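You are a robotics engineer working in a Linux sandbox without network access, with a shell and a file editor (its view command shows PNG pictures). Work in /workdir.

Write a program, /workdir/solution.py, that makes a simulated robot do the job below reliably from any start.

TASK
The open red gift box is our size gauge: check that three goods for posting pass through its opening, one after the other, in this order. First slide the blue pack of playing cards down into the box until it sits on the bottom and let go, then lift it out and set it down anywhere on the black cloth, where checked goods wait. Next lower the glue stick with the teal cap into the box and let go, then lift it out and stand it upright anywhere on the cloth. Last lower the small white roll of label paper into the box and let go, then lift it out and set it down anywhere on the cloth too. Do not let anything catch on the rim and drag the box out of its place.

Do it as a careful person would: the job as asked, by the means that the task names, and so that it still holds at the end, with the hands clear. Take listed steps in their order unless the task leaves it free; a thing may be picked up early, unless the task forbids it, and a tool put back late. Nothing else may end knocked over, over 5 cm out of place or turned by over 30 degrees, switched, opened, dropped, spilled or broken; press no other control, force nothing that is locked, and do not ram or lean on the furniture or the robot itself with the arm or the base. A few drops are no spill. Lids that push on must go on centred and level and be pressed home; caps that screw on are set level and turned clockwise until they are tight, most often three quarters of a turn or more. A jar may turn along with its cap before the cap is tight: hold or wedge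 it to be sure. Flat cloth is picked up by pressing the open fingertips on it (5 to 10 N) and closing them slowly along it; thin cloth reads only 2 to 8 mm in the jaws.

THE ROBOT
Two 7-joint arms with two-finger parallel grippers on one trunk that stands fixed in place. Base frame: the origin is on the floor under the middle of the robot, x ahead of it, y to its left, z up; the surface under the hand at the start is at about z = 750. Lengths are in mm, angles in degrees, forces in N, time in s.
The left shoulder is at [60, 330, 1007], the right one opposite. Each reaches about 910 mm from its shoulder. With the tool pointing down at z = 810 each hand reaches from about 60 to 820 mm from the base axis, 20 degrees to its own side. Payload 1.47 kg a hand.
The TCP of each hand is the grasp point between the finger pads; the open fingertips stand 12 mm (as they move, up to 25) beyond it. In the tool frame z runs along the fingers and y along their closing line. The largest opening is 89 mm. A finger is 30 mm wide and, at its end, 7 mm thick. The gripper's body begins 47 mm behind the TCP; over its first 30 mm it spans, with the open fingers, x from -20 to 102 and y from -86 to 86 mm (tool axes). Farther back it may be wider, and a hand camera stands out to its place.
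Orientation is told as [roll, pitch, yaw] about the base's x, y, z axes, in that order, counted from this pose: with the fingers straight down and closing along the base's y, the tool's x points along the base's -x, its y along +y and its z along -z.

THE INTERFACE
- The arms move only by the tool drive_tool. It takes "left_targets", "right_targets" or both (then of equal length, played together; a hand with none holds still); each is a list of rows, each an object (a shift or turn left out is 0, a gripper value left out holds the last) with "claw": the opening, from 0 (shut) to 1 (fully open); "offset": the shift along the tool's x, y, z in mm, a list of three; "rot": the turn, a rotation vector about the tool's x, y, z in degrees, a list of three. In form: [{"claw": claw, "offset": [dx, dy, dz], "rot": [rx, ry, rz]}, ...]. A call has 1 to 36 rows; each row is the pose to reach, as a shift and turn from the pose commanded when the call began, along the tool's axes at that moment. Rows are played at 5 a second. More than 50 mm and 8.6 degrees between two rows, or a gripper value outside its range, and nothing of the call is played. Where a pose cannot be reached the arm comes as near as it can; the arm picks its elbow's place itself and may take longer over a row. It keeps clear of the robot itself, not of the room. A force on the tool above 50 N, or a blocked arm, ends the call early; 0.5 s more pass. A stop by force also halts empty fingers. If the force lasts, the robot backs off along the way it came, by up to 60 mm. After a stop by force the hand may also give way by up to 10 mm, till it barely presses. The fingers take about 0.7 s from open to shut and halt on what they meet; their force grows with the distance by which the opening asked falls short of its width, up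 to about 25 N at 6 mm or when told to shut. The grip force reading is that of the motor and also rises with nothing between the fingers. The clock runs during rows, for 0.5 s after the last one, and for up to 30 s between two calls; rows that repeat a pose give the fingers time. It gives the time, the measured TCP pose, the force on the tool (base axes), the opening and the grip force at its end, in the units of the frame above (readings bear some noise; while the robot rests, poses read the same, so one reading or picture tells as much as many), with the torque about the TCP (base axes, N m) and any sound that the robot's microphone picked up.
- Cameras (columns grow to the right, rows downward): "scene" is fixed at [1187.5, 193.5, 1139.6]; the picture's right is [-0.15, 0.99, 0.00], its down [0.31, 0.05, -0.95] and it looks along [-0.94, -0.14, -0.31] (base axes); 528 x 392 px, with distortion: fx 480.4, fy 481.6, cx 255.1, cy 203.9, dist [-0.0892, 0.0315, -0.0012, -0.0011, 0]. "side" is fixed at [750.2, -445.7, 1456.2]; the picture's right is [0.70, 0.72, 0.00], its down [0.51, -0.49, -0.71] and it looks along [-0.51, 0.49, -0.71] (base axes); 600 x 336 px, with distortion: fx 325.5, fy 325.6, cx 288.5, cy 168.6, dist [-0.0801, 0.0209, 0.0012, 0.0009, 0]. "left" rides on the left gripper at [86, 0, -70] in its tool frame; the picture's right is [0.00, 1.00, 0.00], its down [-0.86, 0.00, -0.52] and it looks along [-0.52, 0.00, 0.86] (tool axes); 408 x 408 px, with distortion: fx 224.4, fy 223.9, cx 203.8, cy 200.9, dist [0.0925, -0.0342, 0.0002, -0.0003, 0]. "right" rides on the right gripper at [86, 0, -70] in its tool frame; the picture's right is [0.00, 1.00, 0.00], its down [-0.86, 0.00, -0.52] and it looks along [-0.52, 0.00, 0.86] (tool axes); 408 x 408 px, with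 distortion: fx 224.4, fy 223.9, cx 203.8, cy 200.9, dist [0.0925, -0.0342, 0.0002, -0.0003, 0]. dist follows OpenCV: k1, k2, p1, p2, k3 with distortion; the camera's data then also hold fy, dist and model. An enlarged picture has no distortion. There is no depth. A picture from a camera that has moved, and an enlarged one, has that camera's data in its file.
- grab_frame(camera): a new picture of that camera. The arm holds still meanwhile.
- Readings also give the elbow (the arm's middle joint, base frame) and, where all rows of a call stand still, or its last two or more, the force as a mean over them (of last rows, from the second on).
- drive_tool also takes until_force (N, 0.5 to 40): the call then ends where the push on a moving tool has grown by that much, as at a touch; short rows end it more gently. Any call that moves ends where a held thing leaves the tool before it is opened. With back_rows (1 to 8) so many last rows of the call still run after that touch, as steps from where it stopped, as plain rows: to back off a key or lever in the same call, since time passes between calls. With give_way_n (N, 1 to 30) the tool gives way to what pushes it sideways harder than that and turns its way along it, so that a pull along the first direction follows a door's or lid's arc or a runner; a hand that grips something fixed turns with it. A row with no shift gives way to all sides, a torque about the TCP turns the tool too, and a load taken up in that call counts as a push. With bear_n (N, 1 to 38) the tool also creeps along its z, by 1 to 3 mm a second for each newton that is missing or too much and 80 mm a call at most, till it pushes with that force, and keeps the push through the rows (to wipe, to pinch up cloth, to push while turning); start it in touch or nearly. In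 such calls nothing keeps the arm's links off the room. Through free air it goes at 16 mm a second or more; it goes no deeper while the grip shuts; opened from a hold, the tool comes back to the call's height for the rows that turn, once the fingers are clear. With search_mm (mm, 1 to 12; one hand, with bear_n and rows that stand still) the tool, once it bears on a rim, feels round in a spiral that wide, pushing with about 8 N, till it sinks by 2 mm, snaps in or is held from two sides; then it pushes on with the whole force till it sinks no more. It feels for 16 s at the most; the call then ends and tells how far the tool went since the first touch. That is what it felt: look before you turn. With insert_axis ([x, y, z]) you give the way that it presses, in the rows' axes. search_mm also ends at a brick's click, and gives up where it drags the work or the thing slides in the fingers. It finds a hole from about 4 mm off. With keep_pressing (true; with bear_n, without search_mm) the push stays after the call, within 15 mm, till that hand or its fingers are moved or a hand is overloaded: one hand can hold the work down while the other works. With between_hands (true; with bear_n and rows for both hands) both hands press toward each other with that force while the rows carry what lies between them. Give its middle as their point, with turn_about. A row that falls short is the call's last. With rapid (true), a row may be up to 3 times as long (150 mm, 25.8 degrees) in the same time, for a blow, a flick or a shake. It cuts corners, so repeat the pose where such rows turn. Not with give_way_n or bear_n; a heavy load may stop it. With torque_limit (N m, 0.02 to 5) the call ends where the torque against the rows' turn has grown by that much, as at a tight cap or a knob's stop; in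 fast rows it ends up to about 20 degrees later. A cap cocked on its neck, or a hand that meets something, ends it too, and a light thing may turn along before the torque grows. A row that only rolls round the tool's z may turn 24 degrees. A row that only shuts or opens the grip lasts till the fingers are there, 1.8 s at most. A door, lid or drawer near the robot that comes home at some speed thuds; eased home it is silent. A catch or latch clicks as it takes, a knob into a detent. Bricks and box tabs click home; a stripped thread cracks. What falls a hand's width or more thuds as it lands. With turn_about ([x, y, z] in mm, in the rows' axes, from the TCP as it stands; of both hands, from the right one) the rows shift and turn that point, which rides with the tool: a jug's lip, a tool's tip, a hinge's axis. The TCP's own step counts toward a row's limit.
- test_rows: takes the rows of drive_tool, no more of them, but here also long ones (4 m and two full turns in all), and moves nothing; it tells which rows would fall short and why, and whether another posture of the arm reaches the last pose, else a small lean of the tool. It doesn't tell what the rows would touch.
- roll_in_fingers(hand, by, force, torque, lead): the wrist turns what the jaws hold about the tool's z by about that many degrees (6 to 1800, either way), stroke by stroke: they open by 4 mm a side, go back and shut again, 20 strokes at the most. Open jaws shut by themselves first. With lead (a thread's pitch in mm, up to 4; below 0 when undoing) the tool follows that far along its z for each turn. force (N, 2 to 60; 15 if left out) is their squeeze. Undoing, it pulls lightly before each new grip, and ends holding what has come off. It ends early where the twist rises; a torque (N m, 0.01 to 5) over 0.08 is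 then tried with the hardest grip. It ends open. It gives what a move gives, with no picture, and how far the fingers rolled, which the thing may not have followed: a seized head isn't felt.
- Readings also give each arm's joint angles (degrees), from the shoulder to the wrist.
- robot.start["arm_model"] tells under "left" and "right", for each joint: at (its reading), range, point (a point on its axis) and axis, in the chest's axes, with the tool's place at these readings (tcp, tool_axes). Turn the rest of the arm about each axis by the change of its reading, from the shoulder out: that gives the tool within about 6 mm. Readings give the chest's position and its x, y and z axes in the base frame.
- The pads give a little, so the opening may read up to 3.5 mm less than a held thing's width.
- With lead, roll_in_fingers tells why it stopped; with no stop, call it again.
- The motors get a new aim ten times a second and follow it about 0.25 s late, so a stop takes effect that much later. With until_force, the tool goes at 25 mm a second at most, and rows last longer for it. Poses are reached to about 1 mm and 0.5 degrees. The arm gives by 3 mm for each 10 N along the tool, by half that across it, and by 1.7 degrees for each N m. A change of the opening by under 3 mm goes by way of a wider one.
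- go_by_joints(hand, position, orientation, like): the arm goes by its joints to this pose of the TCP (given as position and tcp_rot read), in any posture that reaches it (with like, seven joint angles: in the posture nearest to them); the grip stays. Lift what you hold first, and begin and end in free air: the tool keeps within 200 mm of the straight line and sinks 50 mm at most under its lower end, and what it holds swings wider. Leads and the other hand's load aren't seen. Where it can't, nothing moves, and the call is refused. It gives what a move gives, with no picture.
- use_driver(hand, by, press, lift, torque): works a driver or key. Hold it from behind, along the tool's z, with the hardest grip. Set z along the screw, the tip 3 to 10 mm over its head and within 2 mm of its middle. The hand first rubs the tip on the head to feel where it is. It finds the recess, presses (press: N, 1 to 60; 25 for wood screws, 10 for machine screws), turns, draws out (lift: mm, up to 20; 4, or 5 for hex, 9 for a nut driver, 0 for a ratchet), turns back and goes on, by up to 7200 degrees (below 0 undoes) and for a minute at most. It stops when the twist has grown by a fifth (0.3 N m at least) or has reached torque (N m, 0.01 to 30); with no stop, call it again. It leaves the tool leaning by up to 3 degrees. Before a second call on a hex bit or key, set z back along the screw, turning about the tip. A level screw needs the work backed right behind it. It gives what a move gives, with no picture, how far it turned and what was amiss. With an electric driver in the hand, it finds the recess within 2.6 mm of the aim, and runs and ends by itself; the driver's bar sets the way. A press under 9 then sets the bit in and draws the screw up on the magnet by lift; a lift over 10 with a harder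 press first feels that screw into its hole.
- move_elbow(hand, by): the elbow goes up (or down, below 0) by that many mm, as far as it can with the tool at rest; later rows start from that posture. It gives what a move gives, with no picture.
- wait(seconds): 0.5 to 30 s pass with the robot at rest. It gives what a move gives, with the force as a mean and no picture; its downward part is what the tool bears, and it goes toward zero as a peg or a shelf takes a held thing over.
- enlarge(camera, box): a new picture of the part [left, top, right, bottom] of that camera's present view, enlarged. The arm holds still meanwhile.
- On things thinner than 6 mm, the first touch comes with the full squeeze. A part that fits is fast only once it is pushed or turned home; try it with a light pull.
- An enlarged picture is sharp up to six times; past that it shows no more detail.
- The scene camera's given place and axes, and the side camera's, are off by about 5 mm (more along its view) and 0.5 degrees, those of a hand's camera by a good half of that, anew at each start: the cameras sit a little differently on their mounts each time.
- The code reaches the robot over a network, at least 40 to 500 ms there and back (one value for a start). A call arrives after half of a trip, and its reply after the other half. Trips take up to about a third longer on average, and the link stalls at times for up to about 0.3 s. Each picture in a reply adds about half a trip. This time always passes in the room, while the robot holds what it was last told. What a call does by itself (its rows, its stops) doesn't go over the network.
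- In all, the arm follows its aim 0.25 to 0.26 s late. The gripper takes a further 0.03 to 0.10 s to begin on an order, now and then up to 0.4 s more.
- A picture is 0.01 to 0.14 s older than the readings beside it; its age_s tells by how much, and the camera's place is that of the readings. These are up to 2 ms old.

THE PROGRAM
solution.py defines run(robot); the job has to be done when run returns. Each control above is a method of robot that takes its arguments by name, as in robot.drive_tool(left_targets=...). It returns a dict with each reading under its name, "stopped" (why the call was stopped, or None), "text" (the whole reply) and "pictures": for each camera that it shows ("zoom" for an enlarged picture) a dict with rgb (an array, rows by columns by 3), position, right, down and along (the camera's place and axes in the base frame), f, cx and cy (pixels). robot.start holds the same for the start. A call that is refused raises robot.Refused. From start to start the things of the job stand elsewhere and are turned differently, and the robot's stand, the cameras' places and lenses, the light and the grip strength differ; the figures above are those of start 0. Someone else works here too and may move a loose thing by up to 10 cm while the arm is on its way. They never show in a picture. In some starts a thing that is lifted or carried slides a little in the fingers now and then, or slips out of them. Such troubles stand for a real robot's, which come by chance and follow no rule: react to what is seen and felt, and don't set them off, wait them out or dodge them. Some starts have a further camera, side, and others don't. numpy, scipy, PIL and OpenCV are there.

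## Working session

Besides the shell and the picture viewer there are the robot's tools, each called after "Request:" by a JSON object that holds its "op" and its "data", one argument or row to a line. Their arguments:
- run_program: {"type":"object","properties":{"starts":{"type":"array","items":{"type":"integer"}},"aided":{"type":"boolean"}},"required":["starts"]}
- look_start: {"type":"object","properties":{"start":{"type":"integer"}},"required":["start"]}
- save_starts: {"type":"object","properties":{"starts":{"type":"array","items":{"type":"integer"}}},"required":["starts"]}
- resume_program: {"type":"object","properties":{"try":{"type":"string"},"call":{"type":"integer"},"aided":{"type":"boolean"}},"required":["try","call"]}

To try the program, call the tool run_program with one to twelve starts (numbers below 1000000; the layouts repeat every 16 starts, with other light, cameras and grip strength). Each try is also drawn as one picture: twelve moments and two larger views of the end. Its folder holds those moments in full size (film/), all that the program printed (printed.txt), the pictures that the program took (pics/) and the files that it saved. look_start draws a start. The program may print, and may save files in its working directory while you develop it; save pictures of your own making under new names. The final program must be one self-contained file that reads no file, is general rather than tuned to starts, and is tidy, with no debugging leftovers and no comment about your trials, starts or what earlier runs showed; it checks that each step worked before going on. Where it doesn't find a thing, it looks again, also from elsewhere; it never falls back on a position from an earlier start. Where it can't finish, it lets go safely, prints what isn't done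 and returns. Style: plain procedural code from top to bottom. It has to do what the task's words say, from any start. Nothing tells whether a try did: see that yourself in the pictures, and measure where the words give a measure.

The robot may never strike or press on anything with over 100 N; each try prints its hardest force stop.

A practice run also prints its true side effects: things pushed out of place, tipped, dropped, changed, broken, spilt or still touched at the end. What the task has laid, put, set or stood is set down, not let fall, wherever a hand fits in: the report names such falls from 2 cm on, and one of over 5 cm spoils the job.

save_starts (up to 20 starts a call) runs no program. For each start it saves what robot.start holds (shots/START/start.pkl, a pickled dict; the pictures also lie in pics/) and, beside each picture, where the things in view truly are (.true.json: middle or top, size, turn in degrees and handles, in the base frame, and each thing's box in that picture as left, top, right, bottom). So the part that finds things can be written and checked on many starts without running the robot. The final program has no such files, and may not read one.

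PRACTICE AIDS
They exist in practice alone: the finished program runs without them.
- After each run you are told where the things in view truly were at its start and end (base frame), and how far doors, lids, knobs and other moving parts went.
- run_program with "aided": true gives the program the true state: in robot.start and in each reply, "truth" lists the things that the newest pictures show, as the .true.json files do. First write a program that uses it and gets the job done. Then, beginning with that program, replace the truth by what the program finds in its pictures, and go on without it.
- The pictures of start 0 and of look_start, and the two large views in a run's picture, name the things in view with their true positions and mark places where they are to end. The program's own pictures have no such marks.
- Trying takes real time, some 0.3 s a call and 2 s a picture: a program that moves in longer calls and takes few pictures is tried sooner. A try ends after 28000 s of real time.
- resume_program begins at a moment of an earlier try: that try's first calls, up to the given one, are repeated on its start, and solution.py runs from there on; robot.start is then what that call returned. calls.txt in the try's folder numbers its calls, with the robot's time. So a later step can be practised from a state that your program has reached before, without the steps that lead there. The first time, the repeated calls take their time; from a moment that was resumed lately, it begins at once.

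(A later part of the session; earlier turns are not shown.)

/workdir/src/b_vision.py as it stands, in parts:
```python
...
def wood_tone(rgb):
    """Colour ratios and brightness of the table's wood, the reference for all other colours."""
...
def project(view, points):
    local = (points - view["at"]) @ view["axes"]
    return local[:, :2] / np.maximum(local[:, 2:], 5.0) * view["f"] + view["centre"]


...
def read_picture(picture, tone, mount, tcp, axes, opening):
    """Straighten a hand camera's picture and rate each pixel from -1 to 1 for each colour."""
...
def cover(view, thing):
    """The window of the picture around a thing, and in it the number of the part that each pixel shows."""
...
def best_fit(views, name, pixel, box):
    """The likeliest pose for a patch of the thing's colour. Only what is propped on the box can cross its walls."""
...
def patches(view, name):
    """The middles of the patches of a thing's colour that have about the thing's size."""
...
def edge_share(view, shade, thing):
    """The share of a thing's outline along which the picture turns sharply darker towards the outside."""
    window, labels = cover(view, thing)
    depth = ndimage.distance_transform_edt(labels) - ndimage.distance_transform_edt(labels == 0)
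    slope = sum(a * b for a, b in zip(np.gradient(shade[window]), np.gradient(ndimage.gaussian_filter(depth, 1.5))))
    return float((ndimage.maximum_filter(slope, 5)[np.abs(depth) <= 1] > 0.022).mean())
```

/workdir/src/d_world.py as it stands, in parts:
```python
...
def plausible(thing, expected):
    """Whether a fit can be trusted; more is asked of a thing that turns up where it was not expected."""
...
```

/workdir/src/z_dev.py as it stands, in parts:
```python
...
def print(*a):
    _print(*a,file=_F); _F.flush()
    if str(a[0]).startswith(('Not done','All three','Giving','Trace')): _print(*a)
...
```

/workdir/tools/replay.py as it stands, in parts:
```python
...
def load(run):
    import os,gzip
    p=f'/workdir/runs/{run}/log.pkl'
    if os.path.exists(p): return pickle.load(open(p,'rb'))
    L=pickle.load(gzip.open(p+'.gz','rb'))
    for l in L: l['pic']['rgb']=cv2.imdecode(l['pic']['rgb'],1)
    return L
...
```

View /workdir/out/sheet.png

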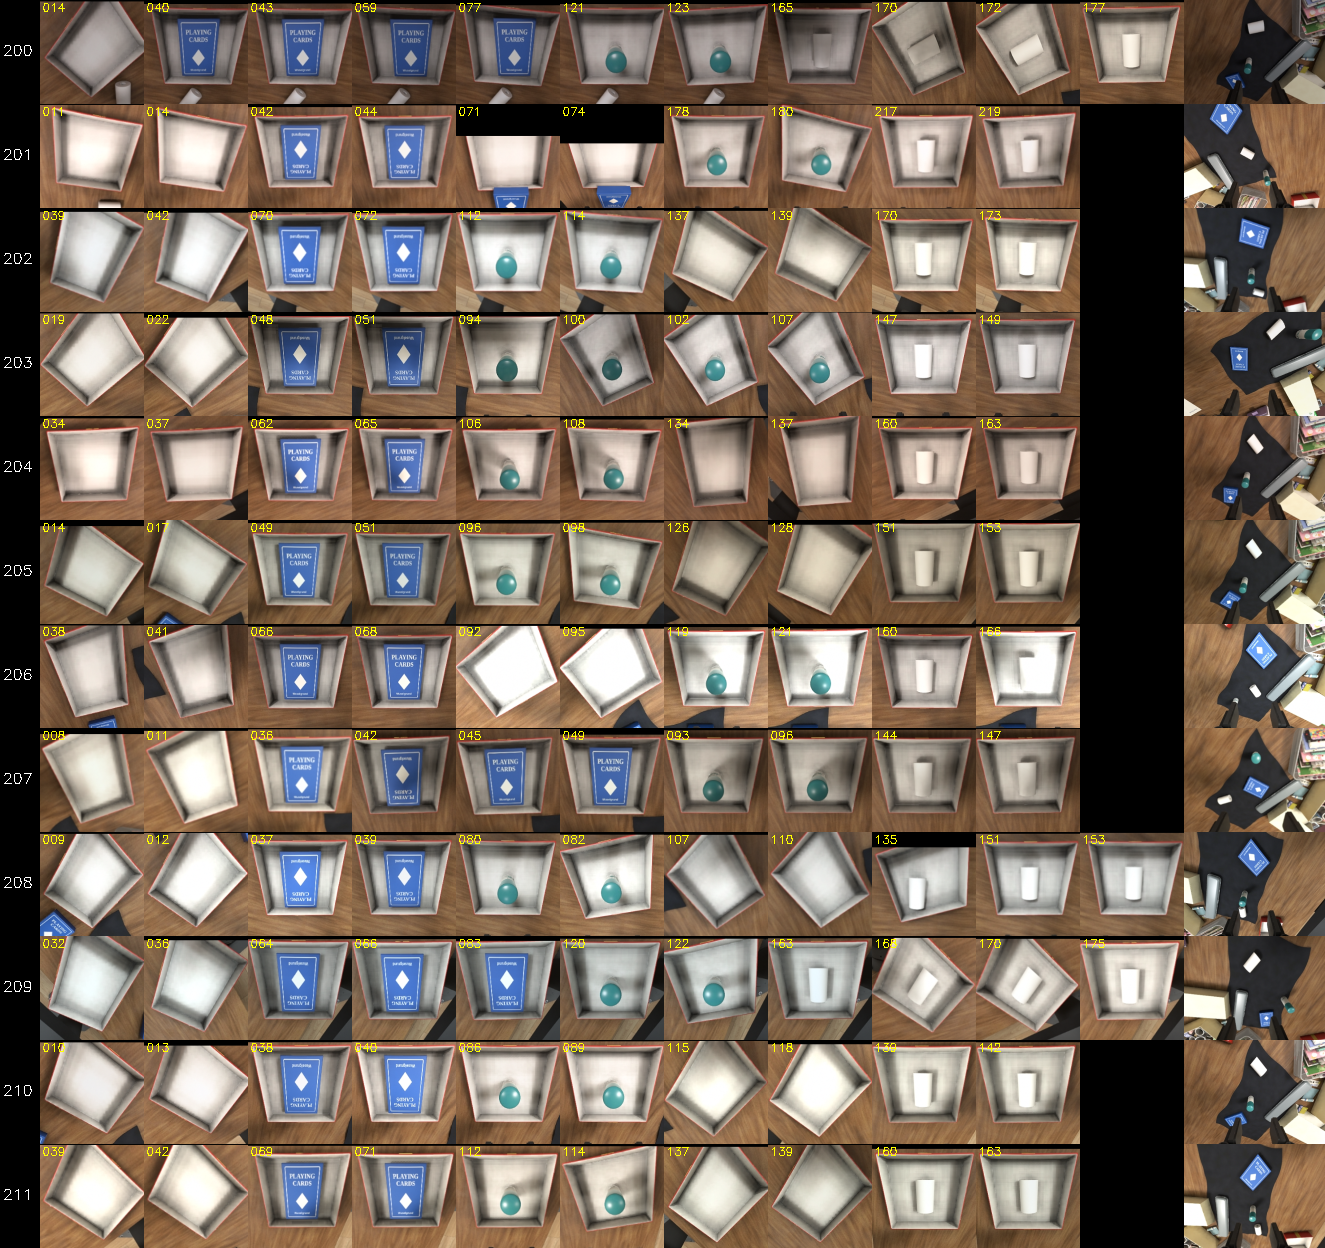

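Request:
{"op": "run_program", "data": {
  "starts": [212,213,214,215,216,217,218,219,220,221,222,223]
}}

```text
start 212: the program ran to its end; ended at 331 s after 155 calls; force stops 0; side effects: none; picture: runs/025_start212/film.png
truly, at the start (base frame, mm): pack of cards middle [400.0, 2.0, 759.0], turned -107.0 degrees; gift box top [459.0, 142.0, 754.0], turned 71.0 degrees; work cloth middle [667.0, -189.0, 751.0]; glue stick middle [378.0, -498.0, 798.0], turned 27.0 degrees; gift box middle [459.0, 142.0, 771.0], turned 71.0 degrees; thermal label roll middle [289.0, 136.0, 766.0], turned -66.0 degrees; checked sticker pack middle [706.0, 140.0, 777.0], turned -135.0 degrees
truly, at the end (base frame, mm): pack of cards middle [611.0, -295.0, 761.0], turned -162.0 degrees; gift box top [459.0, 142.0, 754.0], turned 71.0 degrees; work cloth middle [667.0, -189.0, 751.0]; glue stick middle [620.0, -154.0, 800.0], turned 55.0 degrees; gift box middle [459.0, 142.0, 771.0], turned 71.0 degrees; thermal label roll middle [577.0, -30.0, 767.0], turned -140.0 degrees; pen case lid middle [761.0, -96.0, 772.0], turned to -0.0 degrees (shut 0.0, open 115.0); pen case middle [761.0, -96.0, 757.0], turned -90.0 degrees; rosy sticker pack middle [738.0, 89.0, 789.0], turned -135.0 degrees; landscape sticker pack middle [742.0, 96.0, 788.0], turned -135.0 degrees; pebble sticker pack middle [727.0, 103.0, 783.0], turned -135.0 degrees; bunny sticker book middle [754.0, 99.0, 779.0], turned -135.0 degrees; vine sticker pack middle [771.0, 97.0, 785.0], turned -135.0 degrees; wash washi tape middle [842.0, 62.0, 823.0], turned 102.0 degrees; bear sticker book middle [739.0, 114.0, 777.0], turned -135.0 degrees; memo flag pack middle [791.0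, 26.0, 751.0], turned -161.0 degrees
truly, parts that move: pen case lid turns from 0 (shut) to 115 (open) degrees: -0 at the start, -0 to -0 on the way, -0 at the end; resin lamp switch slides from 0 (shut) to 12 (open) mm: 0 at the start, 0 to 0 on the way, 0 at the end; resin lamp drawer slides from 0 (shut) to 105 (open) mm: 0 at the start, 0 to 0 on the way, 0 at the end
Setback: the label roll is not where it was a moment ago
All three goods have passed through the box and wait on the cloth.

start 213: the program ran to its end; ended at 377 s after 184 calls; force stops 0; side effects: none; picture: runs/025_start213/film.png
truly, at the start (base frame, mm): pack of cards middle [246.0, 16.0, 759.0], turned -77.0 degrees; gift box top [387.0, 194.0, 754.0], turned 168.0 degrees; work cloth middle [617.0, -89.0, 751.0]; glue stick middle [322.0, -80.0, 798.0], turned -70.0 degrees; gift box middle [387.0, 194.0, 771.0], turned 168.0 degrees; thermal label roll middle [297.0, 313.0, 766.0], turned 48.0 degrees; pond sticker pack middle [661.0, 271.0, 769.0], turned -135.0 degrees; lilac sticker pack middle [661.0, 268.0, 769.0], turned -135.0 degrees; tulip sticker pack middle [666.0, 258.0, 776.0], turned -135.0 degrees; night sticker pack middle [664.0, 265.0, 771.0], turned -135.0 degrees; rosebud sticker pack middle [665.0, 253.0, 777.0], turned -135.0 degrees; checked sticker pack middle [656.0, 240.0, 777.0], turned -135.0 degrees; posy sticker pack middle [668.0, 246.0, 778.0], turned -135.0 degrees; sprig sticker pack middle [670.0, 254.0, 776.0], turned -135.0 degrees; star sticker book middle [664.0, 239.0, 775.0], turned -135.0 degrees; moon sticker pack middle [689.0, 278.0, 775.0], turned -135.0 degrees
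truly, at the end (base frame, mm): pack of cards middle [575.0, 25.0, 761.0], turned -16.0 degrees; gift box top [387.0, 194.0, 754.0], turned 168.0 degrees; work cloth middle [617.0, -89.0, 751.0]; glue stick middle [565.0, -116.0, 800.0], turned -64.0 degrees; gift box middle [387.0, 194.0, 771.0], turned 168.0 degrees; thermal label roll middle [680.0, -169.0, 767.0], turned -91.0 degrees; pen case lid middle [711.0, 4.0, 772.0], turned to -0.0 degrees (shut 0.0, open 115.0); pen case middle [711.0, 4.0, 757.0], turned -90.0 degrees; rosy sticker pack middle [688.0, 189.0, 789.0], turned -135.0 degrees; landscape sticker pack middle [692.0, 196.0, 788.0], turned -135.0 degrees; eraser middle [789.0, 20.0, 756.0], turned -72.0 degrees; pebble sticker pack middle [677.0, 203.0, 783.0], turned -135.0 degrees; mini glue bottle middle [778.0, 67.0, 761.0], turned -156.0 degrees; narrow dotted washi tape middle [791.0, 149.0, 813.0], turned -59.0 degrees; memo flag pack middle [741.0, 126.0, 751.0], turned -161.0 degrees; wash washi tape middle [792.0, 162.0, 823.0], turned 102.0 degrees
truly, parts that move: pen case lid turns from 0 (shut) to 115 (open) degrees: -0 at the start, -0 to -0 on the way, -0 at the end
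Setback: the pack of cards slipped out of the fingers
Setback: the fingers had no room round the pack of cards
All three goods have passed through the box and wait on the cloth.

start 214: the program ran to its end; ended at 308 s after 155 calls; force stops 0; side effects: none; picture: runs/025_start214/film.png
truly, at the start (base frame, mm): pack of cards middle [411.0, -112.0, 759.0], turned 115.0 degrees; gift box top [463.0, 74.0, 754.0], turned 171.0 degrees; work cloth middle [717.0, -189.0, 751.0]; glue stick middle [394.0, -229.0, 798.0], turned 79.0 degrees; gift box middle [463.0, 74.0, 771.0], turned 171.0 degrees; thermal label roll middle [353.0, 410.0, 766.0], turned -95.0 degrees; checked sticker pack middle [756.0, 140.0, 777.0], turned -135.0 degrees; rosebud sticker pack middle [765.0, 153.0, 777.0], turned -135.0 degrees; star sticker book middle [764.0, 139.0, 775.0], turned -135.0 degrees; posy sticker pack middle [768.0, 146.0, 778.0], turned -135.0 degrees; tulip sticker pack middle [766.0, 158.0, 776.0], turned -135.0 degrees; lilac sticker pack middle [761.0, 168.0, 769.0], turned -135.0 degrees; night sticker pack middle [764.0, 165.0, 771.0], turned -135.0 degrees; pond sticker pack middle [761.0, 170.0, 769.0], turned -135.0 degrees; sprig sticker pack middle [770.0, 153.0, 776.0], turned -135.0 degrees; pebble sticker pack middle [777.0, 103.0, 783.0], turned -135.0 degrees
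truly, at the end (base frame, mm): pack of cards middle [666.0, -299.0, 761.0], turned 138.0 degrees; gift box top [463.0, 74.0, 754.0], turned 171.0 degrees; work cloth middle [717.0, -189.0, 751.0]; glue stick middle [671.0, -158.0, 800.0], turned 70.0 degrees; gift box middle [463.0, 74.0, 771.0], turned 171.0 degrees; thermal label roll middle [629.0, -35.0, 767.0], turned 162.0 degrees; pen case lid middle [811.0, -96.0, 772.0], turned to -0.0 degrees (shut 0.0, open 115.0); pen case middle [811.0, -96.0, 757.0], turned -90.0 degrees; rosy sticker pack middle [788.0, 89.0, 789.0], turned -135.0 degrees; landscape sticker pack middle [792.0, 96.0, 788.0], turned -135.0 degrees; pebble sticker pack middle [777.0, 103.0, 783.0], turned -135.0 degrees; bunny sticker book middle [804.0, 99.0, 779.0], turned -135.0 degrees; narrow dotted washi tape middle [891.0, 49.0, 813.0], turned -59.0 degrees; vine sticker pack middle [821.0, 97.0, 785.0], turned -135.0 degrees; wash washi tape middle [892.0, 62.0, 823.0], turned 102.0 degrees; bear sticker book middle [789.0, 114.0, 777.0], turned -135.0 degrees
truly, parts that move: pen case lid turns from 0 (shut) to 115 (open) degrees: -0 at the start, -0 to -0 on the way, -0 at the end; resin lamp switch slides from 0 (shut) to 12 (open) mm: 0 at the start, 0 to 0 on the way, 0 at the end
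All three goods have passed through the box and wait on the cloth.

start 215: the program ran to its end; ended at 264 s after 142 calls; force stops 0; side effects: none; picture: runs/025_start215/film.png
truly, at the start (base frame, mm): pack of cards middle [455.0, -193.0, 759.0], turned 55.0 degrees; gift box top [313.0, 60.0, 754.0], turned 30.0 degrees; work cloth middle [667.0, -139.0, 751.0]; glue stick middle [320.0, -336.0, 798.0], turned -106.0 degrees; gift box middle [313.0, 60.0, 771.0], turned 30.0 degrees; thermal label roll middle [337.0, 174.0, 766.0], turned -10.0 degrees; checked sticker pack middle [706.0, 190.0, 777.0], turned -135.0 degrees; pebble sticker pack middle [727.0, 153.0, 783.0], turned -135.0 degrees; star sticker book middle [714.0, 189.0, 775.0], turned -135.0 degrees; rosy sticker pack middle [738.0, 139.0, 789.0], turned -135.0 degrees; posy sticker pack middle [718.0, 196.0, 778.0], turned -135.0 degrees; rosebud sticker pack middle [715.0, 203.0, 777.0], turned -135.0 degrees; tulip sticker pack middle [716.0, 208.0, 776.0], turned -135.0 degrees; toadstool sticker book middle [726.0, 177.0, 776.0], turned -135.0 degrees; landscape sticker pack middle [742.0, 146.0, 788.0], turned -135.0 degrees; sprig sticker pack middle [720.0, 203.0, 776.0], turned -135.0 degrees
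truly, at the end (base frame, mm): pack of cards middle [616.0, -249.0, 761.0], turned -7.0 degrees; gift box top [313.0, 60.0, 754.0], turned 30.0 degrees; work cloth middle [667.0, -139.0, 751.0]; glue stick middle [619.0, -107.0, 800.0], turned -101.0 degrees; gift box middle [313.0, 60.0, 771.0], turned 30.0 degrees; thermal label roll middle [579.0, 14.0, 767.0], turned -136.0 degrees; pen case lid middle [761.0, -46.0, 772.0], turned to -0.0 degrees (shut 0.0, open 115.0); pen case middle [761.0, -46.0, 757.0], turned -90.0 degrees; rosy sticker pack middle [738.0, 139.0, 789.0], turned -135.0 degrees; landscape sticker pack middle [742.0, 146.0, 788.0], turned -135.0 degrees; pebble sticker pack middle [727.0, 153.0, 783.0], turned -135.0 degrees; narrow dotted washi tape middle [841.0, 99.0, 813.0], turned -59.0 degrees; bunny sticker book middle [754.0, 149.0, 779.0], turned -135.0 degrees; wash washi tape middle [842.0, 112.0, 823.0], turned 102.0 degrees; vine sticker pack middle [771.0, 147.0, 785.0], turned -135.0 degrees; memo flag pack middle [791.0, 76.0, 751.0], turned -161.0 degrees
truly, parts that move: pen case lid turns from 0 (shut) to 115 (open) degrees: -0 at the start, -0 to -0 on the way, -0 at the end; resin lamp switch slides from 0 (shut) to 12 (open) mm: 0 at the start, 0 to 0 on the way, 0 at the end; resin lamp drawer slides from 0 (shut) to 105 (open) mm: 0 at the start, 0 to 0 on the way, 0 at the end
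All three goods have passed through the box and wait on the cloth.

start 216: the program ran to its end; ended at 315 s after 176 calls; force stops 0; side effects: none; picture: runs/025_start216/film.png
truly, at the start (base frame, mm): pack of cards middle [457.0, -300.0, 759.0], turned -59.0 degrees; gift box top [491.0, 147.0, 754.0], turned 93.0 degrees; work cloth middle [667.0, -189.0, 751.0]; glue stick middle [301.0, -91.0, 798.0], turned 11.0 degrees; gift box middle [491.0, 147.0, 771.0], turned 93.0 degrees; thermal label roll middle [380.0, 159.0, 766.0], turned -32.0 degrees; checked sticker pack middle [706.0, 140.0, 777.0], turned -135.0 degrees; rosebud sticker pack middle [715.0, 153.0, 777.0], turned -135.0 degrees; star sticker book middle [714.0, 139.0, 775.0], turned -135.0 degrees; posy sticker pack middle [718.0, 146.0, 778.0], turned -135.0 degrees; tulip sticker pack middle [716.0, 158.0, 776.0], turned -135.0 degrees; lilac sticker pack middle [711.0, 168.0, 769.0], turned -135.0 degrees; night sticker pack middle [714.0, 165.0, 771.0], turned -135.0 degrees; pond sticker pack middle [711.0, 170.0, 769.0], turned -135.0 degrees; sprig sticker pack middle [720.0, 153.0, 776.0], turned -135.0 degrees; pebble sticker pack middle [727.0, 103.0, 783.0], turned -135.0 degrees
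truly, at the end (base frame, mm): pack of cards middle [609.0, -292.0, 761.0], turned -131.0 degrees; gift box top [491.0, 147.0, 754.0], turned 93.0 degrees; work cloth middle [667.0, -189.0, 751.0]; glue stick middle [622.0, -154.0, 800.0], turned -34.0 degrees; gift box middle [491.0, 147.0, 771.0], turned 93.0 degrees; thermal label roll middle [736.0, -336.0, 767.0], turned -46.0 degrees; pen case lid middle [761.0, -96.0, 772.0], turned to -0.0 degrees (shut 0.0, open 115.0); pen case middle [761.0, -96.0, 757.0], turned -90.0 degrees; eraser middle [839.0, -80.0, 756.0], turned -72.0 degrees; open-fronted desk box middle [918.0, -137.0, 782.0], turned -91.0 degrees; mini memo pad middle [862.0, -78.0, 755.0], turned -72.0 degrees; mini glue bottle middle [828.0, -33.0, 761.0], turned -156.0 degrees; memo block middle [825.0, -9.0, 752.0], turned -164.0 degrees; resin lamp switch middle [960.0, -404.0, 827.0], slid to 0.0 (shut 0.0, open 12.0); wide moss washi tape middle [890.0, -3.0, 809.0], turned -95.0 degrees; memo flag pack middle [791.0, 26.0, 751.0], turned -161.0 degrees
truly, parts that move: pen case lid turns from 0 (shut) to 115 (open) degrees: -0 at the start, -0 to -0 on the way, -0 at the end; resin lamp drawer slides from 0 (shut) to 105 (open) mm: 0 at the start, 0 to 0 on the way, 0 at the end; resin lamp switch slides from 0 (shut) to 12 (open) mm: 0 at the start, 0 to 0 on the way, 0 at the end
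Setback: the glue stick slipped out of the fingers
Setback: the label roll is not where it was a moment ago
All three goods have passed through the box and wait on the cloth.

start 217: the program ran to its end; ended at 345 s after 184 calls; force stops 0; side effects: none; picture: runs/025_start217/film.png
truly, at the start (base frame, mm): pack of cards middle [389.0, -237.0, 759.0], turned 69.0 degrees; gift box top [538.0, 305.0, 754.0], turned -12.0 degrees; work cloth middle [767.0, -139.0, 751.0]; glue stick middle [581.0, -340.0, 798.0], turned 156.0 degrees; gift box middle [538.0, 305.0, 771.0], turned -12.0 degrees; thermal label roll middle [507.0, 430.0, 766.0], turned -6.0 degrees
truly, at the end (base frame, mm): pack of cards middle [716.0, -250.0, 761.0], turned 82.0 degrees; gift box top [538.0, 305.0, 754.0], turned -12.0 degrees; work cloth middle [767.0, -139.0, 751.0]; glue stick middle [671.0, 23.0, 800.0], turned -141.0 degrees; gift box middle [538.0, 305.0, 771.0], turned -12.0 degrees; thermal label roll middle [705.0, -105.0, 767.0], turned -56.0 degrees; pen case lid middle [861.0, -46.0, 772.0], turned to -0.0 degrees (shut 0.0, open 115.0); pen case middle [861.0, -46.0, 757.0], turned -90.0 degrees; rosy sticker pack middle [838.0, 139.0, 789.0], turned -135.0 degrees; landscape sticker pack middle [842.0, 146.0, 788.0], turned -135.0 degrees; pebble sticker pack middle [827.0, 153.0, 783.0], turned -135.0 degrees; eraser middle [939.0, -30.0, 756.0], turned -72.0 degrees; mini glue bottle middle [928.0, 17.0, 761.0], turned -156.0 degrees; bunny sticker book middle [854.0, 149.0, 779.0], turned -135.0 degrees; memo block middle [925.0, 41.0, 752.0], turned -164.0 degrees; vine sticker pack middle [871.0, 147.0, 785.0], turned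 -135.0 degrees
truly, parts that move: pen case lid turns from 0 (shut) to 115 (open) degrees: -0 at the start, -0 to -0 on the way, -0 at the end; resin lamp switch slides from 0 (shut) to 12 (open) mm: 0 at the start, 0 to 0 on the way, 0 at the end; resin lamp drawer slides from 0 (shut) to 105 (open) mm: 0 at the start, 0 to 0 on the way, 0 at the end
All three goods have passed through the box and wait on the cloth.

start 218: the program ran to its end; ended at 293 s after 156 calls; force stops 0; side effects: none; picture: runs/025_start218/film.png
truly, at the start (base frame, mm): pack of cards middle [453.0, -255.0, 759.0], turned 35.0 degrees; gift box top [409.0, 71.0, 754.0], turned -64.0 degrees; work cloth middle [717.0, -189.0, 751.0]; glue stick middle [349.0, -211.0, 798.0], turned 53.0 degrees; gift box middle [409.0, 71.0, 771.0], turned -64.0 degrees; thermal label roll middle [456.0, 431.0, 766.0], turned 103.0 degrees; checked sticker pack middle [756.0, 140.0, 777.0], turned -135.0 degrees; rosebud sticker pack middle [765.0, 153.0, 777.0], turned -135.0 degrees; tulip sticker pack middle [766.0, 158.0, 776.0], turned -135.0 degrees; posy sticker pack middle [768.0, 146.0, 778.0], turned -135.0 degrees; pond sticker pack middle [761.0, 170.0, 769.0], turned -135.0 degrees; lilac sticker pack middle [761.0, 168.0, 769.0], turned -135.0 degrees; night sticker pack middle [764.0, 165.0, 771.0], turned -135.0 degrees; pebble sticker pack middle [777.0, 103.0, 783.0], turned -135.0 degrees; bunny sticker pack middle [783.0, 134.0, 784.0], turned -135.0 degrees; mint-edged sticker pack middle [786.0, 148.0, 778.0], turned -135.0 degrees
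truly, at the end (base frame, mm): pack of cards middle [655.0, -299.0, 761.0], turned 78.0 degrees; gift box top [409.0, 71.0, 754.0], turned -64.0 degrees; work cloth middle [717.0, -189.0, 751.0]; glue stick middle [671.0, -160.0, 800.0], turned 51.0 degrees; gift box middle [409.0, 71.0, 771.0], turned -64.0 degrees; thermal label roll middle [635.0, -40.0, 767.0], turned -18.0 degrees; pen case lid middle [811.0, -96.0, 772.0], turned to -0.0 degrees (shut 0.0, open 115.0); pen case middle [811.0, -96.0, 757.0], turned -90.0 degrees; mini glue bottle middle [878.0, -33.0, 761.0], turned -156.0 degrees; open-fronted desk box middle [969.0, -137.0, 782.0], turned -91.0 degrees; memo block middle [875.0, -9.0, 752.0], turned -164.0 degrees; wide cloud washi tape middle [962.0, -38.0, 829.0], turned -72.0 degrees; memo flag pack middle [841.0, 26.0, 751.0], turned -161.0 degrees; rosy sticker pack middle [788.0, 89.0, 789.0], turned -135.0 degrees; wide moss washi tape middle [940.0, -3.0, 809.0], turned -95.0 degrees; landscape sticker pack middle [792.0, 96.0, 788.0], turned -135.0 degrees
truly, parts that move: pen case lid turns from 0 (shut) to 115 (open) degrees: -0 at the start, -0 to -0 on the way, -0 at the end; resin lamp drawer slides from 0 (shut) to 105 (open) mm: 0 at the start, 0 to 0 on the way, 0 at the end
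All three goods have passed through the box and wait on the cloth.

start 219: the program ran to its end; ended at 295 s after 157 calls; force stops 0; side effects: none; picture: runs/025_start219/film.png
truly, at the start (base frame, mm): pack of cards middle [322.0, -67.0, 759.0], turned -159.0 degrees; gift box top [462.0, 162.0, 754.0], turned -85.0 degrees; work cloth middle [667.0, -139.0, 751.0]; glue stick middle [289.0, -391.0, 798.0], turned 40.0 degrees; gift box middle [462.0, 162.0, 771.0], turned -85.0 degrees; thermal label roll middle [488.0, 445.0, 766.0], turned 8.0 degrees; checked sticker pack middle [706.0, 190.0, 777.0], turned -135.0 degrees; rosebud sticker pack middle [715.0, 203.0, 777.0], turned -135.0 degrees; star sticker book middle [714.0, 189.0, 775.0], turned -135.0 degrees; posy sticker pack middle [718.0, 196.0, 778.0], turned -135.0 degrees; tulip sticker pack middle [716.0, 208.0, 776.0], turned -135.0 degrees; lilac sticker pack middle [711.0, 218.0, 769.0], turned -135.0 degrees; night sticker pack middle [714.0, 215.0, 771.0], turned -135.0 degrees; pond sticker pack middle [711.0, 220.0, 769.0], turned -135.0 degrees; sprig sticker pack middle [720.0, 203.0, 776.0], turned -135.0 degrees; pebble sticker pack middle [727.0, 153.0, 783.0], turned -135.0 degrees
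truly, at the end (base frame, mm): pack of cards middle [612.0, -251.0, 761.0], turned -126.0 degrees; gift box top [462.0, 162.0, 754.0], turned -85.0 degrees; work cloth middle [667.0, -139.0, 751.0]; glue stick middle [620.0, -18.0, 800.0], turned 124.0 degrees; gift box middle [462.0, 162.0, 771.0], turned -85.0 degrees; thermal label roll middle [600.0, -93.0, 767.0], turned -83.0 degrees; pen case lid middle [761.0, -46.0, 772.0], turned to -0.0 degrees (shut 0.0, open 115.0); pen case middle [761.0, -46.0, 757.0], turned -90.0 degrees; mini glue bottle middle [828.0, 17.0, 761.0], turned -156.0 degrees; open-fronted desk box middle [919.0, -87.0, 782.0], turned -91.0 degrees; memo block middle [825.0, 41.0, 752.0], turned -164.0 degrees; memo flag pack middle [791.0, 76.0, 751.0], turned -161.0 degrees; rosy sticker pack middle [738.0, 139.0, 789.0], turned -135.0 degrees; landscape sticker pack middle [742.0, 146.0, 788.0], turned -135.0 degrees; wide moss washi tape middle [890.0, 47.0, 809.0], turned -95.0 degrees; wash washi tape middle [842.0, 112.0, 823.0], turned 102.0 degrees
truly, parts that move: pen case lid turns from 0 (shut) to 115 (open) degrees: -0 at the start, -0 to -0 on the way, -0 at the end; resin lamp switch slides from 0 (shut) to 12 (open) mm: 0 at the start, 0 to 0 on the way, 0 at the end; resin lamp drawer slides from 0 (shut) to 105 (open) mm: 0 at the start, 0 to 0 on the way, 0 at the end
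All three goods have passed through the box and wait on the cloth.

start 220: the program ran to its end; ended at 325 s after 168 calls; force stops 0; side effects: none; picture: runs/025_start220/film.png
truly, at the start (base frame, mm): pack of cards middle [352.0, -163.0, 759.0], turned -38.0 degrees; gift box top [353.0, 115.0, 754.0], turned 59.0 degrees; work cloth middle [667.0, -139.0, 751.0]; glue stick middle [397.0, -391.0, 798.0], turned 16.0 degrees; gift box middle [353.0, 115.0, 771.0], turned 59.0 degrees; thermal label roll middle [345.0, 508.0, 766.0], turned -42.0 degrees; checked sticker pack middle [706.0, 190.0, 777.0], turned -135.0 degrees; star sticker book middle [714.0, 189.0, 775.0], turned -135.0 degrees; pebble sticker pack middle [727.0, 153.0, 783.0], turned -135.0 degrees; rosebud sticker pack middle [715.0, 203.0, 777.0], turned -135.0 degrees; posy sticker pack middle [718.0, 196.0, 778.0], turned -135.0 degrees; tulip sticker pack middle [716.0, 208.0, 776.0], turned -135.0 degrees; rosy sticker pack middle [738.0, 139.0, 789.0], turned -135.0 degrees; sprig sticker pack middle [720.0, 203.0, 776.0], turned -135.0 degrees; night sticker pack middle [714.0, 215.0, 771.0], turned -135.0 degrees; bunny sticker pack middle [733.0, 184.0, 784.0], turned -135.0 degrees
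truly, at the end (base frame, mm): pack of cards middle [605.0, -250.0, 761.0], turned 23.0 degrees; gift box top [353.0, 115.0, 754.0], turned 59.0 degrees; work cloth middle [667.0, -139.0, 751.0]; glue stick middle [623.0, -108.0, 800.0], turned 22.0 degrees; gift box middle [353.0, 115.0, 771.0], turned 59.0 degrees; thermal label roll middle [581.0, 14.0, 767.0], turned 164.0 degrees; pen case lid middle [761.0, -46.0, 772.0], turned to -0.0 degrees (shut 0.0, open 115.0); pen case middle [761.0, -46.0, 757.0], turned -90.0 degrees; rosy sticker pack middle [738.0, 139.0, 789.0], turned -135.0 degrees; landscape sticker pack middle [742.0, 146.0, 788.0], turned -135.0 degrees; pebble sticker pack middle [727.0, 153.0, 783.0], turned -135.0 degrees; narrow dotted washi tape middle [841.0, 99.0, 813.0], turned -59.0 degrees; bunny sticker book middle [754.0, 149.0, 779.0], turned -135.0 degrees; wash washi tape middle [842.0, 112.0, 823.0], turned 102.0 degrees; vine sticker pack middle [771.0, 147.0, 785.0], turned -135.0 degrees; memo flag pack middle [791.0, 76.0, 751.0], turned -161.0 degrees
truly, parts that move: pen case lid turns from 0 (shut) to 115 (open) degrees: -0 at the start, -0 to -0 on the way, -0 at the end; resin lamp drawer slides from 0 (shut) to 105 (open) mm: 0 at the start, 0 to 0 on the way, 0 at the end
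Setback: the label roll is not where it was a moment ago
All three goods have passed through the box and wait on the cloth.

start 221: the program ran to its end; ended at 278 s after 139 calls; force stops 0; side effects: none; picture: runs/025_start221/film.png
truly, at the start (base frame, mm): pack of cards middle [462.0, -88.0, 759.0], turned -83.0 degrees; gift box top [387.0, 50.0, 754.0], turned 22.0 degrees; work cloth middle [667.0, -139.0, 751.0]; glue stick middle [343.0, -168.0, 798.0], turned 87.0 degrees; gift box middle [387.0, 50.0, 771.0], turned 22.0 degrees; thermal label roll middle [451.0, 253.0, 766.0], turned -128.0 degrees; checked sticker pack middle [706.0, 190.0, 777.0], turned -135.0 degrees; rosebud sticker pack middle [715.0, 203.0, 777.0], turned -135.0 degrees; star sticker book middle [714.0, 189.0, 775.0], turned -135.0 degrees; posy sticker pack middle [718.0, 196.0, 778.0], turned -135.0 degrees; tulip sticker pack middle [716.0, 208.0, 776.0], turned -135.0 degrees; lilac sticker pack middle [711.0, 218.0, 769.0], turned -135.0 degrees; night sticker pack middle [714.0, 215.0, 771.0], turned -135.0 degrees; pond sticker pack middle [711.0, 221.0, 769.0], turned -135.0 degrees; pebble sticker pack middle [727.0, 153.0, 783.0], turned -135.0 degrees; toadstool sticker book middle [726.0, 177.0, 776.0], turned -135.0 degrees
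truly, at the end (base frame, mm): pack of cards middle [610.0, -248.0, 761.0], turned -6.0 degrees; gift box top [387.0, 50.0, 754.0], turned 22.0 degrees; work cloth middle [667.0, -139.0, 751.0]; glue stick middle [625.0, -107.0, 800.0], turned 53.0 degrees; gift box middle [387.0, 50.0, 771.0], turned 22.0 degrees; thermal label roll middle [580.0, 15.0, 767.0], turned 164.0 degrees; pen case lid middle [761.0, -46.0, 772.0], turned to -0.0 degrees (shut 0.0, open 115.0); pen case middle [761.0, -46.0, 757.0], turned -90.0 degrees; rosy sticker pack middle [738.0, 139.0, 789.0], turned -135.0 degrees; landscape sticker pack middle [742.0, 146.0, 788.0], turned -135.0 degrees; pebble sticker pack middle [727.0, 153.0, 783.0], turned -135.0 degrees; bunny sticker book middle [754.0, 149.0, 779.0], turned -135.0 degrees; vine sticker pack middle [771.0, 147.0, 785.0], turned -135.0 degrees; memo flag pack middle [791.0, 76.0, 751.0], turned -161.0 degrees; mini glue bottle middle [828.0, 17.0, 761.0], turned -156.0 degrees; eraser middle [839.0, -30.0, 756.0], turned -72.0 degrees
truly, parts that move: pen case lid turns from 0 (shut) to 115 (open) degrees: -0 at the start, -0 to -0 on the way, -0 at the end; resin lamp drawer slides from 0 (shut) to 105 (open) mm: 0 at the start, 0 to 0 on the way, 0 at the end; resin lamp switch slides from 0 (shut) to 12 (open) mm: 0 at the start, 0 to 0 on the way, 0 at the end
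All three goods have passed through the box and wait on the cloth.

start 222: the program ran to its end; ended at 392 s after 223 calls; force stops 0; side effects: none; picture: runs/025_start222/film.png
truly, at the start (base frame, mm): pack of cards middle [457.0, -67.0, 759.0], turned 167.0 degrees; gift box top [498.0, 77.0, 754.0], turned 76.0 degrees; work cloth middle [717.0, -139.0, 751.0]; glue stick middle [485.0, -401.0, 798.0], turned 98.0 degrees; gift box middle [498.0, 77.0, 771.0], turned 76.0 degrees; thermal label roll middle [446.0, 505.0, 766.0], turned 170.0 degrees; checked sticker pack middle [756.0, 190.0, 777.0], turned -135.0 degrees; star sticker book middle [764.0, 189.0, 775.0], turned -135.0 degrees; rosebud sticker pack middle [765.0, 203.0, 777.0], turned -135.0 degrees; posy sticker pack middle [768.0, 196.0, 778.0], turned -135.0 degrees; tulip sticker pack middle [766.0, 208.0, 776.0], turned -135.0 degrees; pebble sticker pack middle [777.0, 153.0, 783.0], turned -135.0 degrees; night sticker pack middle [764.0, 215.0, 771.0], turned -135.0 degrees; lilac sticker pack middle [761.0, 218.0, 769.0], turned -135.0 degrees; pond sticker pack middle [761.0, 220.0, 769.0], turned -135.0 degrees; sprig sticker pack middle [770.0, 203.0, 776.0], turned -135.0 degrees
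truly, at the end (base frame, mm): pack of cards middle [664.0, -249.0, 761.0], turned -128.0 degrees; gift box top [498.0, 77.0, 754.0], turned 76.0 degrees; work cloth middle [717.0, -139.0, 751.0]; glue stick middle [669.0, -109.0, 800.0], turned 131.0 degrees; gift box middle [498.0, 77.0, 771.0], turned 76.0 degrees; thermal label roll middle [446.0, 505.0, 766.0], turned 170.0 degrees
truly, parts that move: pen case lid turns from 0 (shut) to 115 (open) degrees: -0 at the start, -0 to -0 on the way, -0 at the end; resin lamp drawer slides from 0 (shut) to 105 (open) mm: 0 at the start, 0 to 0 on the way, 0 at the end; resin lamp switch slides from 0 (shut) to 12 (open) mm: 0 at the start, 0 to 0 on the way, 0 at the end
Setback: the pack of cards slipped out of the fingers
Setback: the pack of cards slipped out of the fingers
Giving up: the label roll could not be brought to the box
Not done: bringing the label roll to the box
Not done: bringing the label roll to the cloth

start 223: the program ran to its end; ended at 324 s after 143 calls; force stops 0; side effects: none; picture: runs/025_start223/film.png
truly, at the start (base frame, mm): pack of cards middle [268.0, -70.0, 759.0], turned -21.0 degrees; gift box top [445.0, 218.0, 754.0], turned 166.0 degrees; work cloth middle [617.0, -89.0, 751.0]; glue stick middle [445.0, -18.0, 798.0], turned -75.0 degrees; gift box middle [445.0, 218.0, 771.0], turned 166.0 degrees; thermal label roll middle [351.0, 500.0, 766.0], turned 107.0 degrees; pen case lid middle [711.0, 4.0, 772.0], turned to -0.0 degrees (shut 0.0, open 115.0); pen case middle [711.0, 4.0, 757.0], turned -90.0 degrees; pond sticker pack middle [661.0, 270.0, 769.0], turned -135.0 degrees; lilac sticker pack middle [661.0, 268.0, 769.0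], turned -135.0 degrees; night sticker pack middle [664.0, 265.0, 771.0], turned -135.0 degrees; tulip sticker pack middle [666.0, 258.0, 776.0], turned -135.0 degrees; rosebud sticker pack middle [665.0, 253.0, 777.0], turned -135.0 degrees; checked sticker pack middle [656.0, 240.0, 777.0], turned -135.0 degrees; moon sticker pack middle [689.0, 278.0, 775.0], turned -135.0 degrees; posy sticker pack middle [668.0, 246.0, 778.0], turned -135.0 degrees
truly, at the end (base frame, mm): pack of cards middle [604.0, 24.0, 761.0], turned -74.0 degrees; gift box top [445.0, 218.0, 754.0], turned 166.0 degrees; work cloth middle [617.0, -89.0, 751.0]; glue stick middle [563.0, -117.0, 800.0], turned -26.0 degrees; gift box middle [445.0, 218.0, 771.0], turned 166.0 degrees; thermal label roll middle [535.0, -50.0, 767.0], turned 96.0 degrees; pen case lid middle [711.0, 4.0, 772.0], turned to -0.0 degrees (shut 0.0, open 115.0); pen case middle [711.0, 4.0, 757.0], turned -90.0 degrees; eraser middle [789.0, 20.0, 756.0], turned -72.0 degrees; open-fronted desk box middle [869.0, -37.0, 782.0], turned -91.0 degrees; mini memo pad middle [812.0, 22.0, 755.0], turned -72.0 degrees; mini glue bottle middle [778.0, 67.0, 761.0], turned -156.0 degrees; wide cloud washi tape middle [862.0, 62.0, 829.0], turned -72.0 degrees; memo block middle [775.0, 91.0, 752.0], turned -164.0 degrees; wide moss washi tape middle [840.0, 97.0, 809.0], turned -95.0 degrees; wide garden washi tape middle [866.0, 99.0, 838.0], turned -110.0 degrees
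truly, parts that move: pen case lid turns from 0 (shut) to 115 (open) degrees: -0 at the start, -0 to -0 on the way, -0 at the end; resin lamp switch slides from 0 (shut) to 12 (open) mm: 0 at the start, 0 to 0 on the way, 0 at the end; resin lamp drawer slides from 0 (shut) to 105 (open) mm: 0 at the start, 0 to 0 on the way, 0 at the end
All three goods have passed through the box and wait on the cloth.
```

```bash
cd /workdir && python3 - <<'EOF'
import glob,json,cv2,numpy as np
d='runs/025_start222'
fs=sorted(glob.glob(d+'/pics/*_left.json')+glob.glob(d+'/pics/*_right.json'))
print(len(fs))
for f in fs[-26:]:
    j=json.load(open(f)); print(f.split('/')[-1][:-5],j['position'],np.round(j['along'],2))
EOF
tail -50 runs/025_start222/calls.txt | awk '{printf "%s:%s:%s ",$1,$2,substr($4,1,6)}'
```

```text
81
198_right [47.5, -646.7, 969.0] [ 0.02  0.51 -0.86]
200_right [48.0, -646.9, 1078.8] [ 0.02  0.52 -0.86]
202_right [-31.4, -631.7, 967.9] [ 0.15  0.5  -0.86]
204_right [-32.4, -634.2, 1079.1] [ 0.16  0.49 -0.85]
206_right [1.4, -582.5, 1079.4] [-0.49  0.15 -0.86]
210_right [-108.0, -599.6, 968.2] [ 0.27  0.44 -0.85]
214_right [-106.1, -599.4, 1079.8] [ 0.27  0.44 -0.86]
218_right [-43.5, -528.1, 1079.2] [-0.43  0.27 -0.86]
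221_right [-73.0, -509.9, 1079.4] [ 0.44 -0.28 -0.85]
224_right [355.2, -35.7, 1079.1] [-0.36 -0.36 -0.86]
228_right [548.4, 79.1, 1077.5] [-0.4  -0.34 -0.85]
230_right [693.8, -274.8, 1078.6] [-0.51 -0.04 -0.86]
232_right [455.6, -296.2, 1080.0] [-0.51 -0.04 -0.86]
234_right [385.3, -557.9, 1078.9] [-0.42  0.3  -0.86]
236_right [279.1, -529.3, 968.9] [ 0.12  0.5  -0.86]
239_right [277.6, -513.2, 1078.9] [ 0.3   0.42 -0.86]
241_right [292.7, -543.5, 968.7] [-0.38  0.35 -0.86]
243_right [293.5, -542.0, 1078.9] [-0.38  0.34 -0.86]
245_right [283.2, -555.8, 968.7] [-0.37  0.37 -0.86]
247_right [280.0, -557.2, 1078.7] [-0.36  0.37 -0.86]
249_right [261.7, -573.7, 969.2] [-0.33  0.4  -0.86]
251_right [261.2, -572.4, 1079.0] [-0.33  0.39 -0.86]
254_right [234.4, -595.2, 969.8] [-0.28  0.43 -0.86]
257_right [233.0, -595.3, 1078.2] [-0.28  0.44 -0.86]
259_right [191.7, -617.5, 969.8] [-0.21  0.47 -0.86]
262_right [191.2, -618.4, 1078.7] [-0.22  0.47 -0.85]
174:309.6:drive_ 175:309.9:grab_f 176:312.4:drive_ 177:315.2:go_by_ 178:318.7:drive_ 179:319.0:grab_f 180:320.4:move_e 181:324.4:drive_ 182:324.6:grab_f 183:326.6:move_e 184:332.7:drive_ 185:332.9:grab_f 186:336.2:go_by_ 187:340.2:drive_ 188:340.4:grab_f 189:342.0:move_e 190:344.6:drive_ 191:344.8:grab_f 192:348.4:drive_ 193:348.6:grab_f 194:351.7:drive_ 195:351.9:grab_f 196:354.7:drive_ 197:355.0:grab_f 198:358.6:drive_ 199:358.9:grab_f 200:361.4:drive_ 201:361.6:grab_f 202:365.6:drive_ 203:365.9:grab_f 204:368.2:drive_ 205:368.4:grab_f 206:370.8:drive_ 207:371.0:grab_f 208:373.4:drive_ 209:373.6:grab_f 210:376.0:drive_ 211:376.2:grab_f 212:378.6:drive_ 213:378.8:grab_f 214:381.2:drive_ 215:381.4:grab_f 216:382.8:move_e 217:384.9:drive_ 218:385.2:grab_f 219:387.6:drive_ 220:387.8:grab_f 221:389.2:move_e 222:391.3:drive_ 223:391.6:grab_f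 
```

```bash
cd /workdir && cat > tools/pics.py <<'EOF'
import sys,glob,json,cv2,numpy as np
d='/workdir/runs/'+sys.argv[1]; lo,hi=int(sys.argv[2]),int(sys.argv[3]); S=int(sys.argv[4]) if len(sys.argv)>4 else 220
fs=[f for f in sorted(glob.glob(d+'/pics/*_left.png')+glob.glob(d+'/pics/*_right.png')) if lo<=int(f.split('/')[-1][:3])<=hi]
T=[]
for f in fs:
    j=json.load(open(f[:-3]+'json')); t=cv2.resize(cv2.imread(f),(S,S),interpolation=cv2.INTER_AREA)
    cv2.putText(t,f.split('/')[-1][:5]+' %d,%d,%d'%tuple(j['position']),(2,S-6),0,0.42,(0,255,255),1); T.append(t)
n=max(1,1320//S)
while len(T)%n: T.append(np.zeros_like(T[0]))
cv2.imwrite('/workdir/out/sheet.png',np.vstack([np.hstack(T[i:i+n]) for i in range(0,len(T),n)]))
print(len(fs))
EOF
python3 tools/pics.py 025_start222 150 206
```

```text
27
```

View /workdir/out/sheet.png

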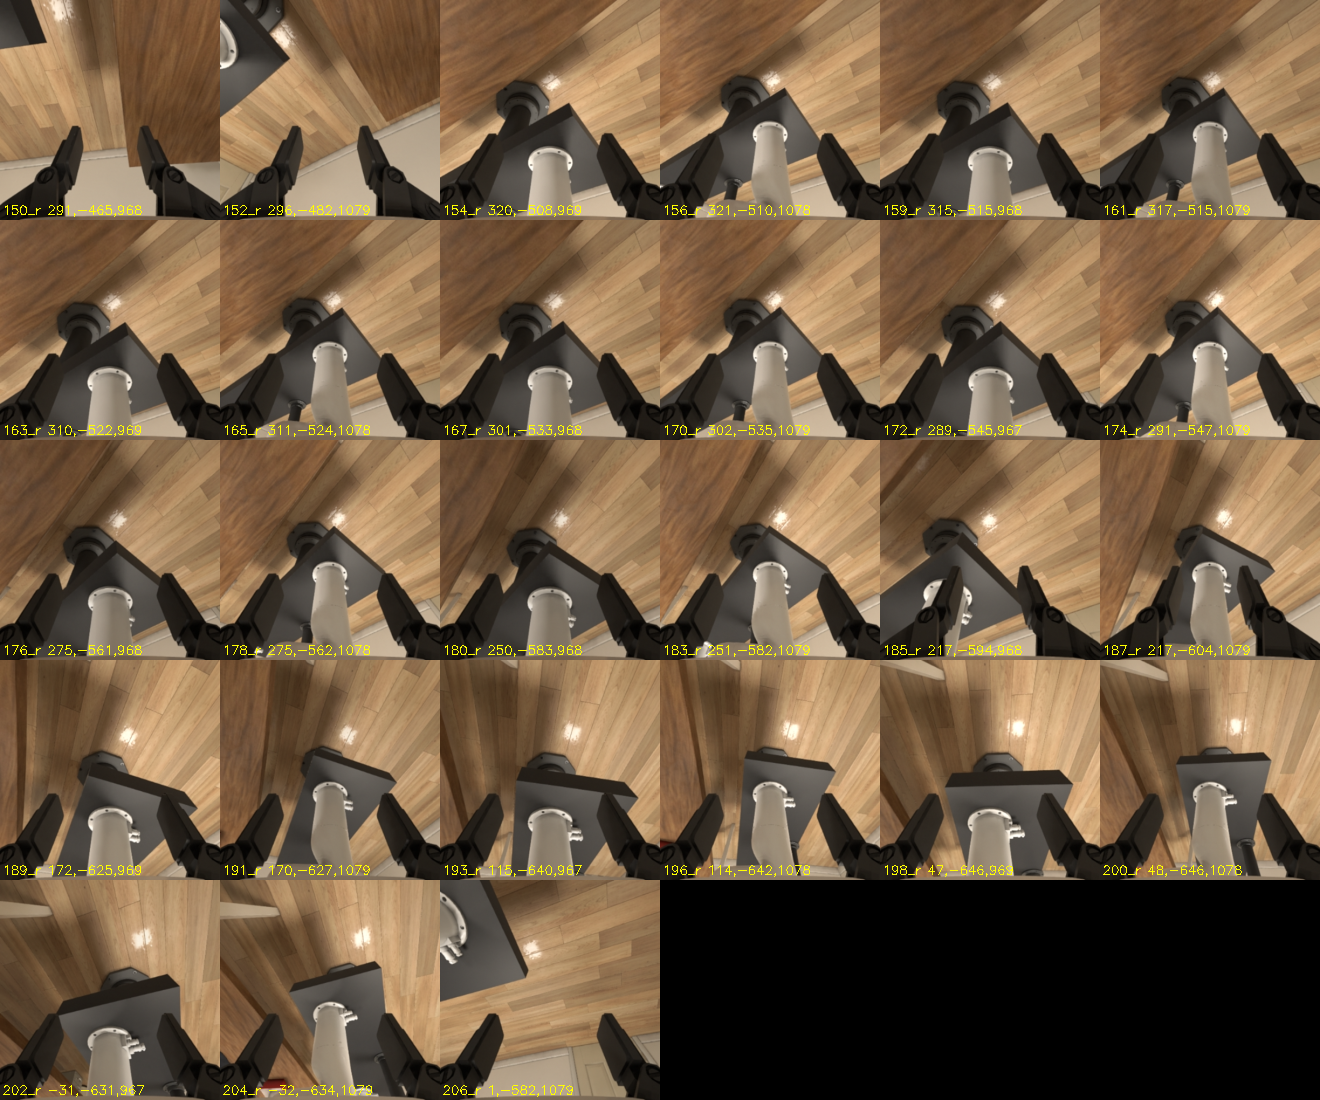

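```bash
cd /workdir && cat > tools/rollstats.py <<'EOF'
import sys,glob,json,cv2,numpy as np,pickle
sys.path.insert(0,'/workdir'); import solution as S
from multiprocessing import Pool
def load(f,tones):
    j=json.load(open(f)); j['rgb']=cv2.imread(f[:-4]+'png')[...,::-1].copy()
    for k in('position','right','down','along'): j[k]=np.array(j[k])
    hand='left' if 'left' in f else 'right'
    s,c=0.515,0.857
    x=-s*j['along']-c*j['down']; z=c*j['along']-s*j['down']; A=np.column_stack([x/np.linalg.norm(x),j['right'],z/np.linalg.norm(z)])
    tones.setdefault(hand,S.wood_tone(j['rgb']))
    return S.read_picture(j,tones[hand],np.zeros(3),j['position']-A@[86,0,-70],A,89.0),j
def one(d):
    out=[];tones={}
    for f in sorted(glob.glob(d+'/pics/*_left.json')+glob.glob(d+'/pics/*_right.json')):
        v,j=load(f,tones)
        if v['tcp'][2]<885: continue
        for px in S.patches(v,'roll'):
            t=S.best_fit([v],'roll',px,None)
            if t['seen']>0.75 and S.plausible(t,True):
                w,l=S.cover(v,t); u=S.project(v,t['at'][None])[0].astype(int)
                im=cv2.copyMakeBorder(cv2.remap(j['rgb'],*cv2.initUndistortRectifyMap(np.array([[j['f'],0,j['cx']],[0,j['fy'],j['cy']],[0,0,1]]),np.array(j['dist'],float),None,None,(408,408),cv2.CV_32FC1),1),60,60,60,60,0)
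                u=np.clip(u,0,407)+60
                out.append(dict(f=f,t=t,strict=S.plausible(t,False),crop=im[u[1]-40:u[1]+40,u[0]-40:u[0]+40].copy(),shade=np.log(v['light'][w]),labels=l,paper=v['rates']['paper'][w],shown=v['shown'][w],edge=S.edge_share(v,np.log(v['light']),t)))
    return out
if __name__=='__main__':
    ds=[d for r in sys.argv[1:] for d in sorted(glob.glob('/workdir/runs/%s_start*'%r))]
    R=sum(Pool(2).map(one,ds),[]); pickle.dump(R,open('/workdir/out/rolls.pkl','wb')); print(len(R))
EOF
time python3 tools/rollstats.py 024 025 023 && python3 - <<'EOF'
import pickle,numpy as np,cv2
R=pickle.load(open('/workdir/out/rolls.pkl','rb'))
R.sort(key=lambda r:r['edge'])
print(np.round(np.percentile([r['edge'] for r in R],[0,5,10,20,30,50,100]),2))
T=[]
for r in R[:96]:
    t=cv2.resize(r['crop'][...,::-1],(82,82)); cv2.putText(t,'%.2f %.2f%s'%(r['edge'],r['t']['fill'],'*'*r['strict']),(1,10),0,0.36,(0,255,255),1); cv2.putText(t,'%s %d,%d'%(r['f'].split('start')[1][:3],*r['t']['at'][:2]),(1,79),0,0.3,(0,255,255),1); T.append(t)
cv2.imwrite('/workdir/out/sheet.png',np.vstack([np.hstack(T[i:i+16]) for i in range(0,96,16)]))
EOF
```

```text
538
[0.41 0.72 0.81 0.89 0.96 1.   1.  ]
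real	1m17.219s
user	2m14.397s
sys	0m2.046s
Traceback (most recent call last):
  File "<stdin>", line 7, in <module>
TypeError: can't multiply sequence by non-int of type 'numpy.bool'
```

View /workdir/out/sheet.png

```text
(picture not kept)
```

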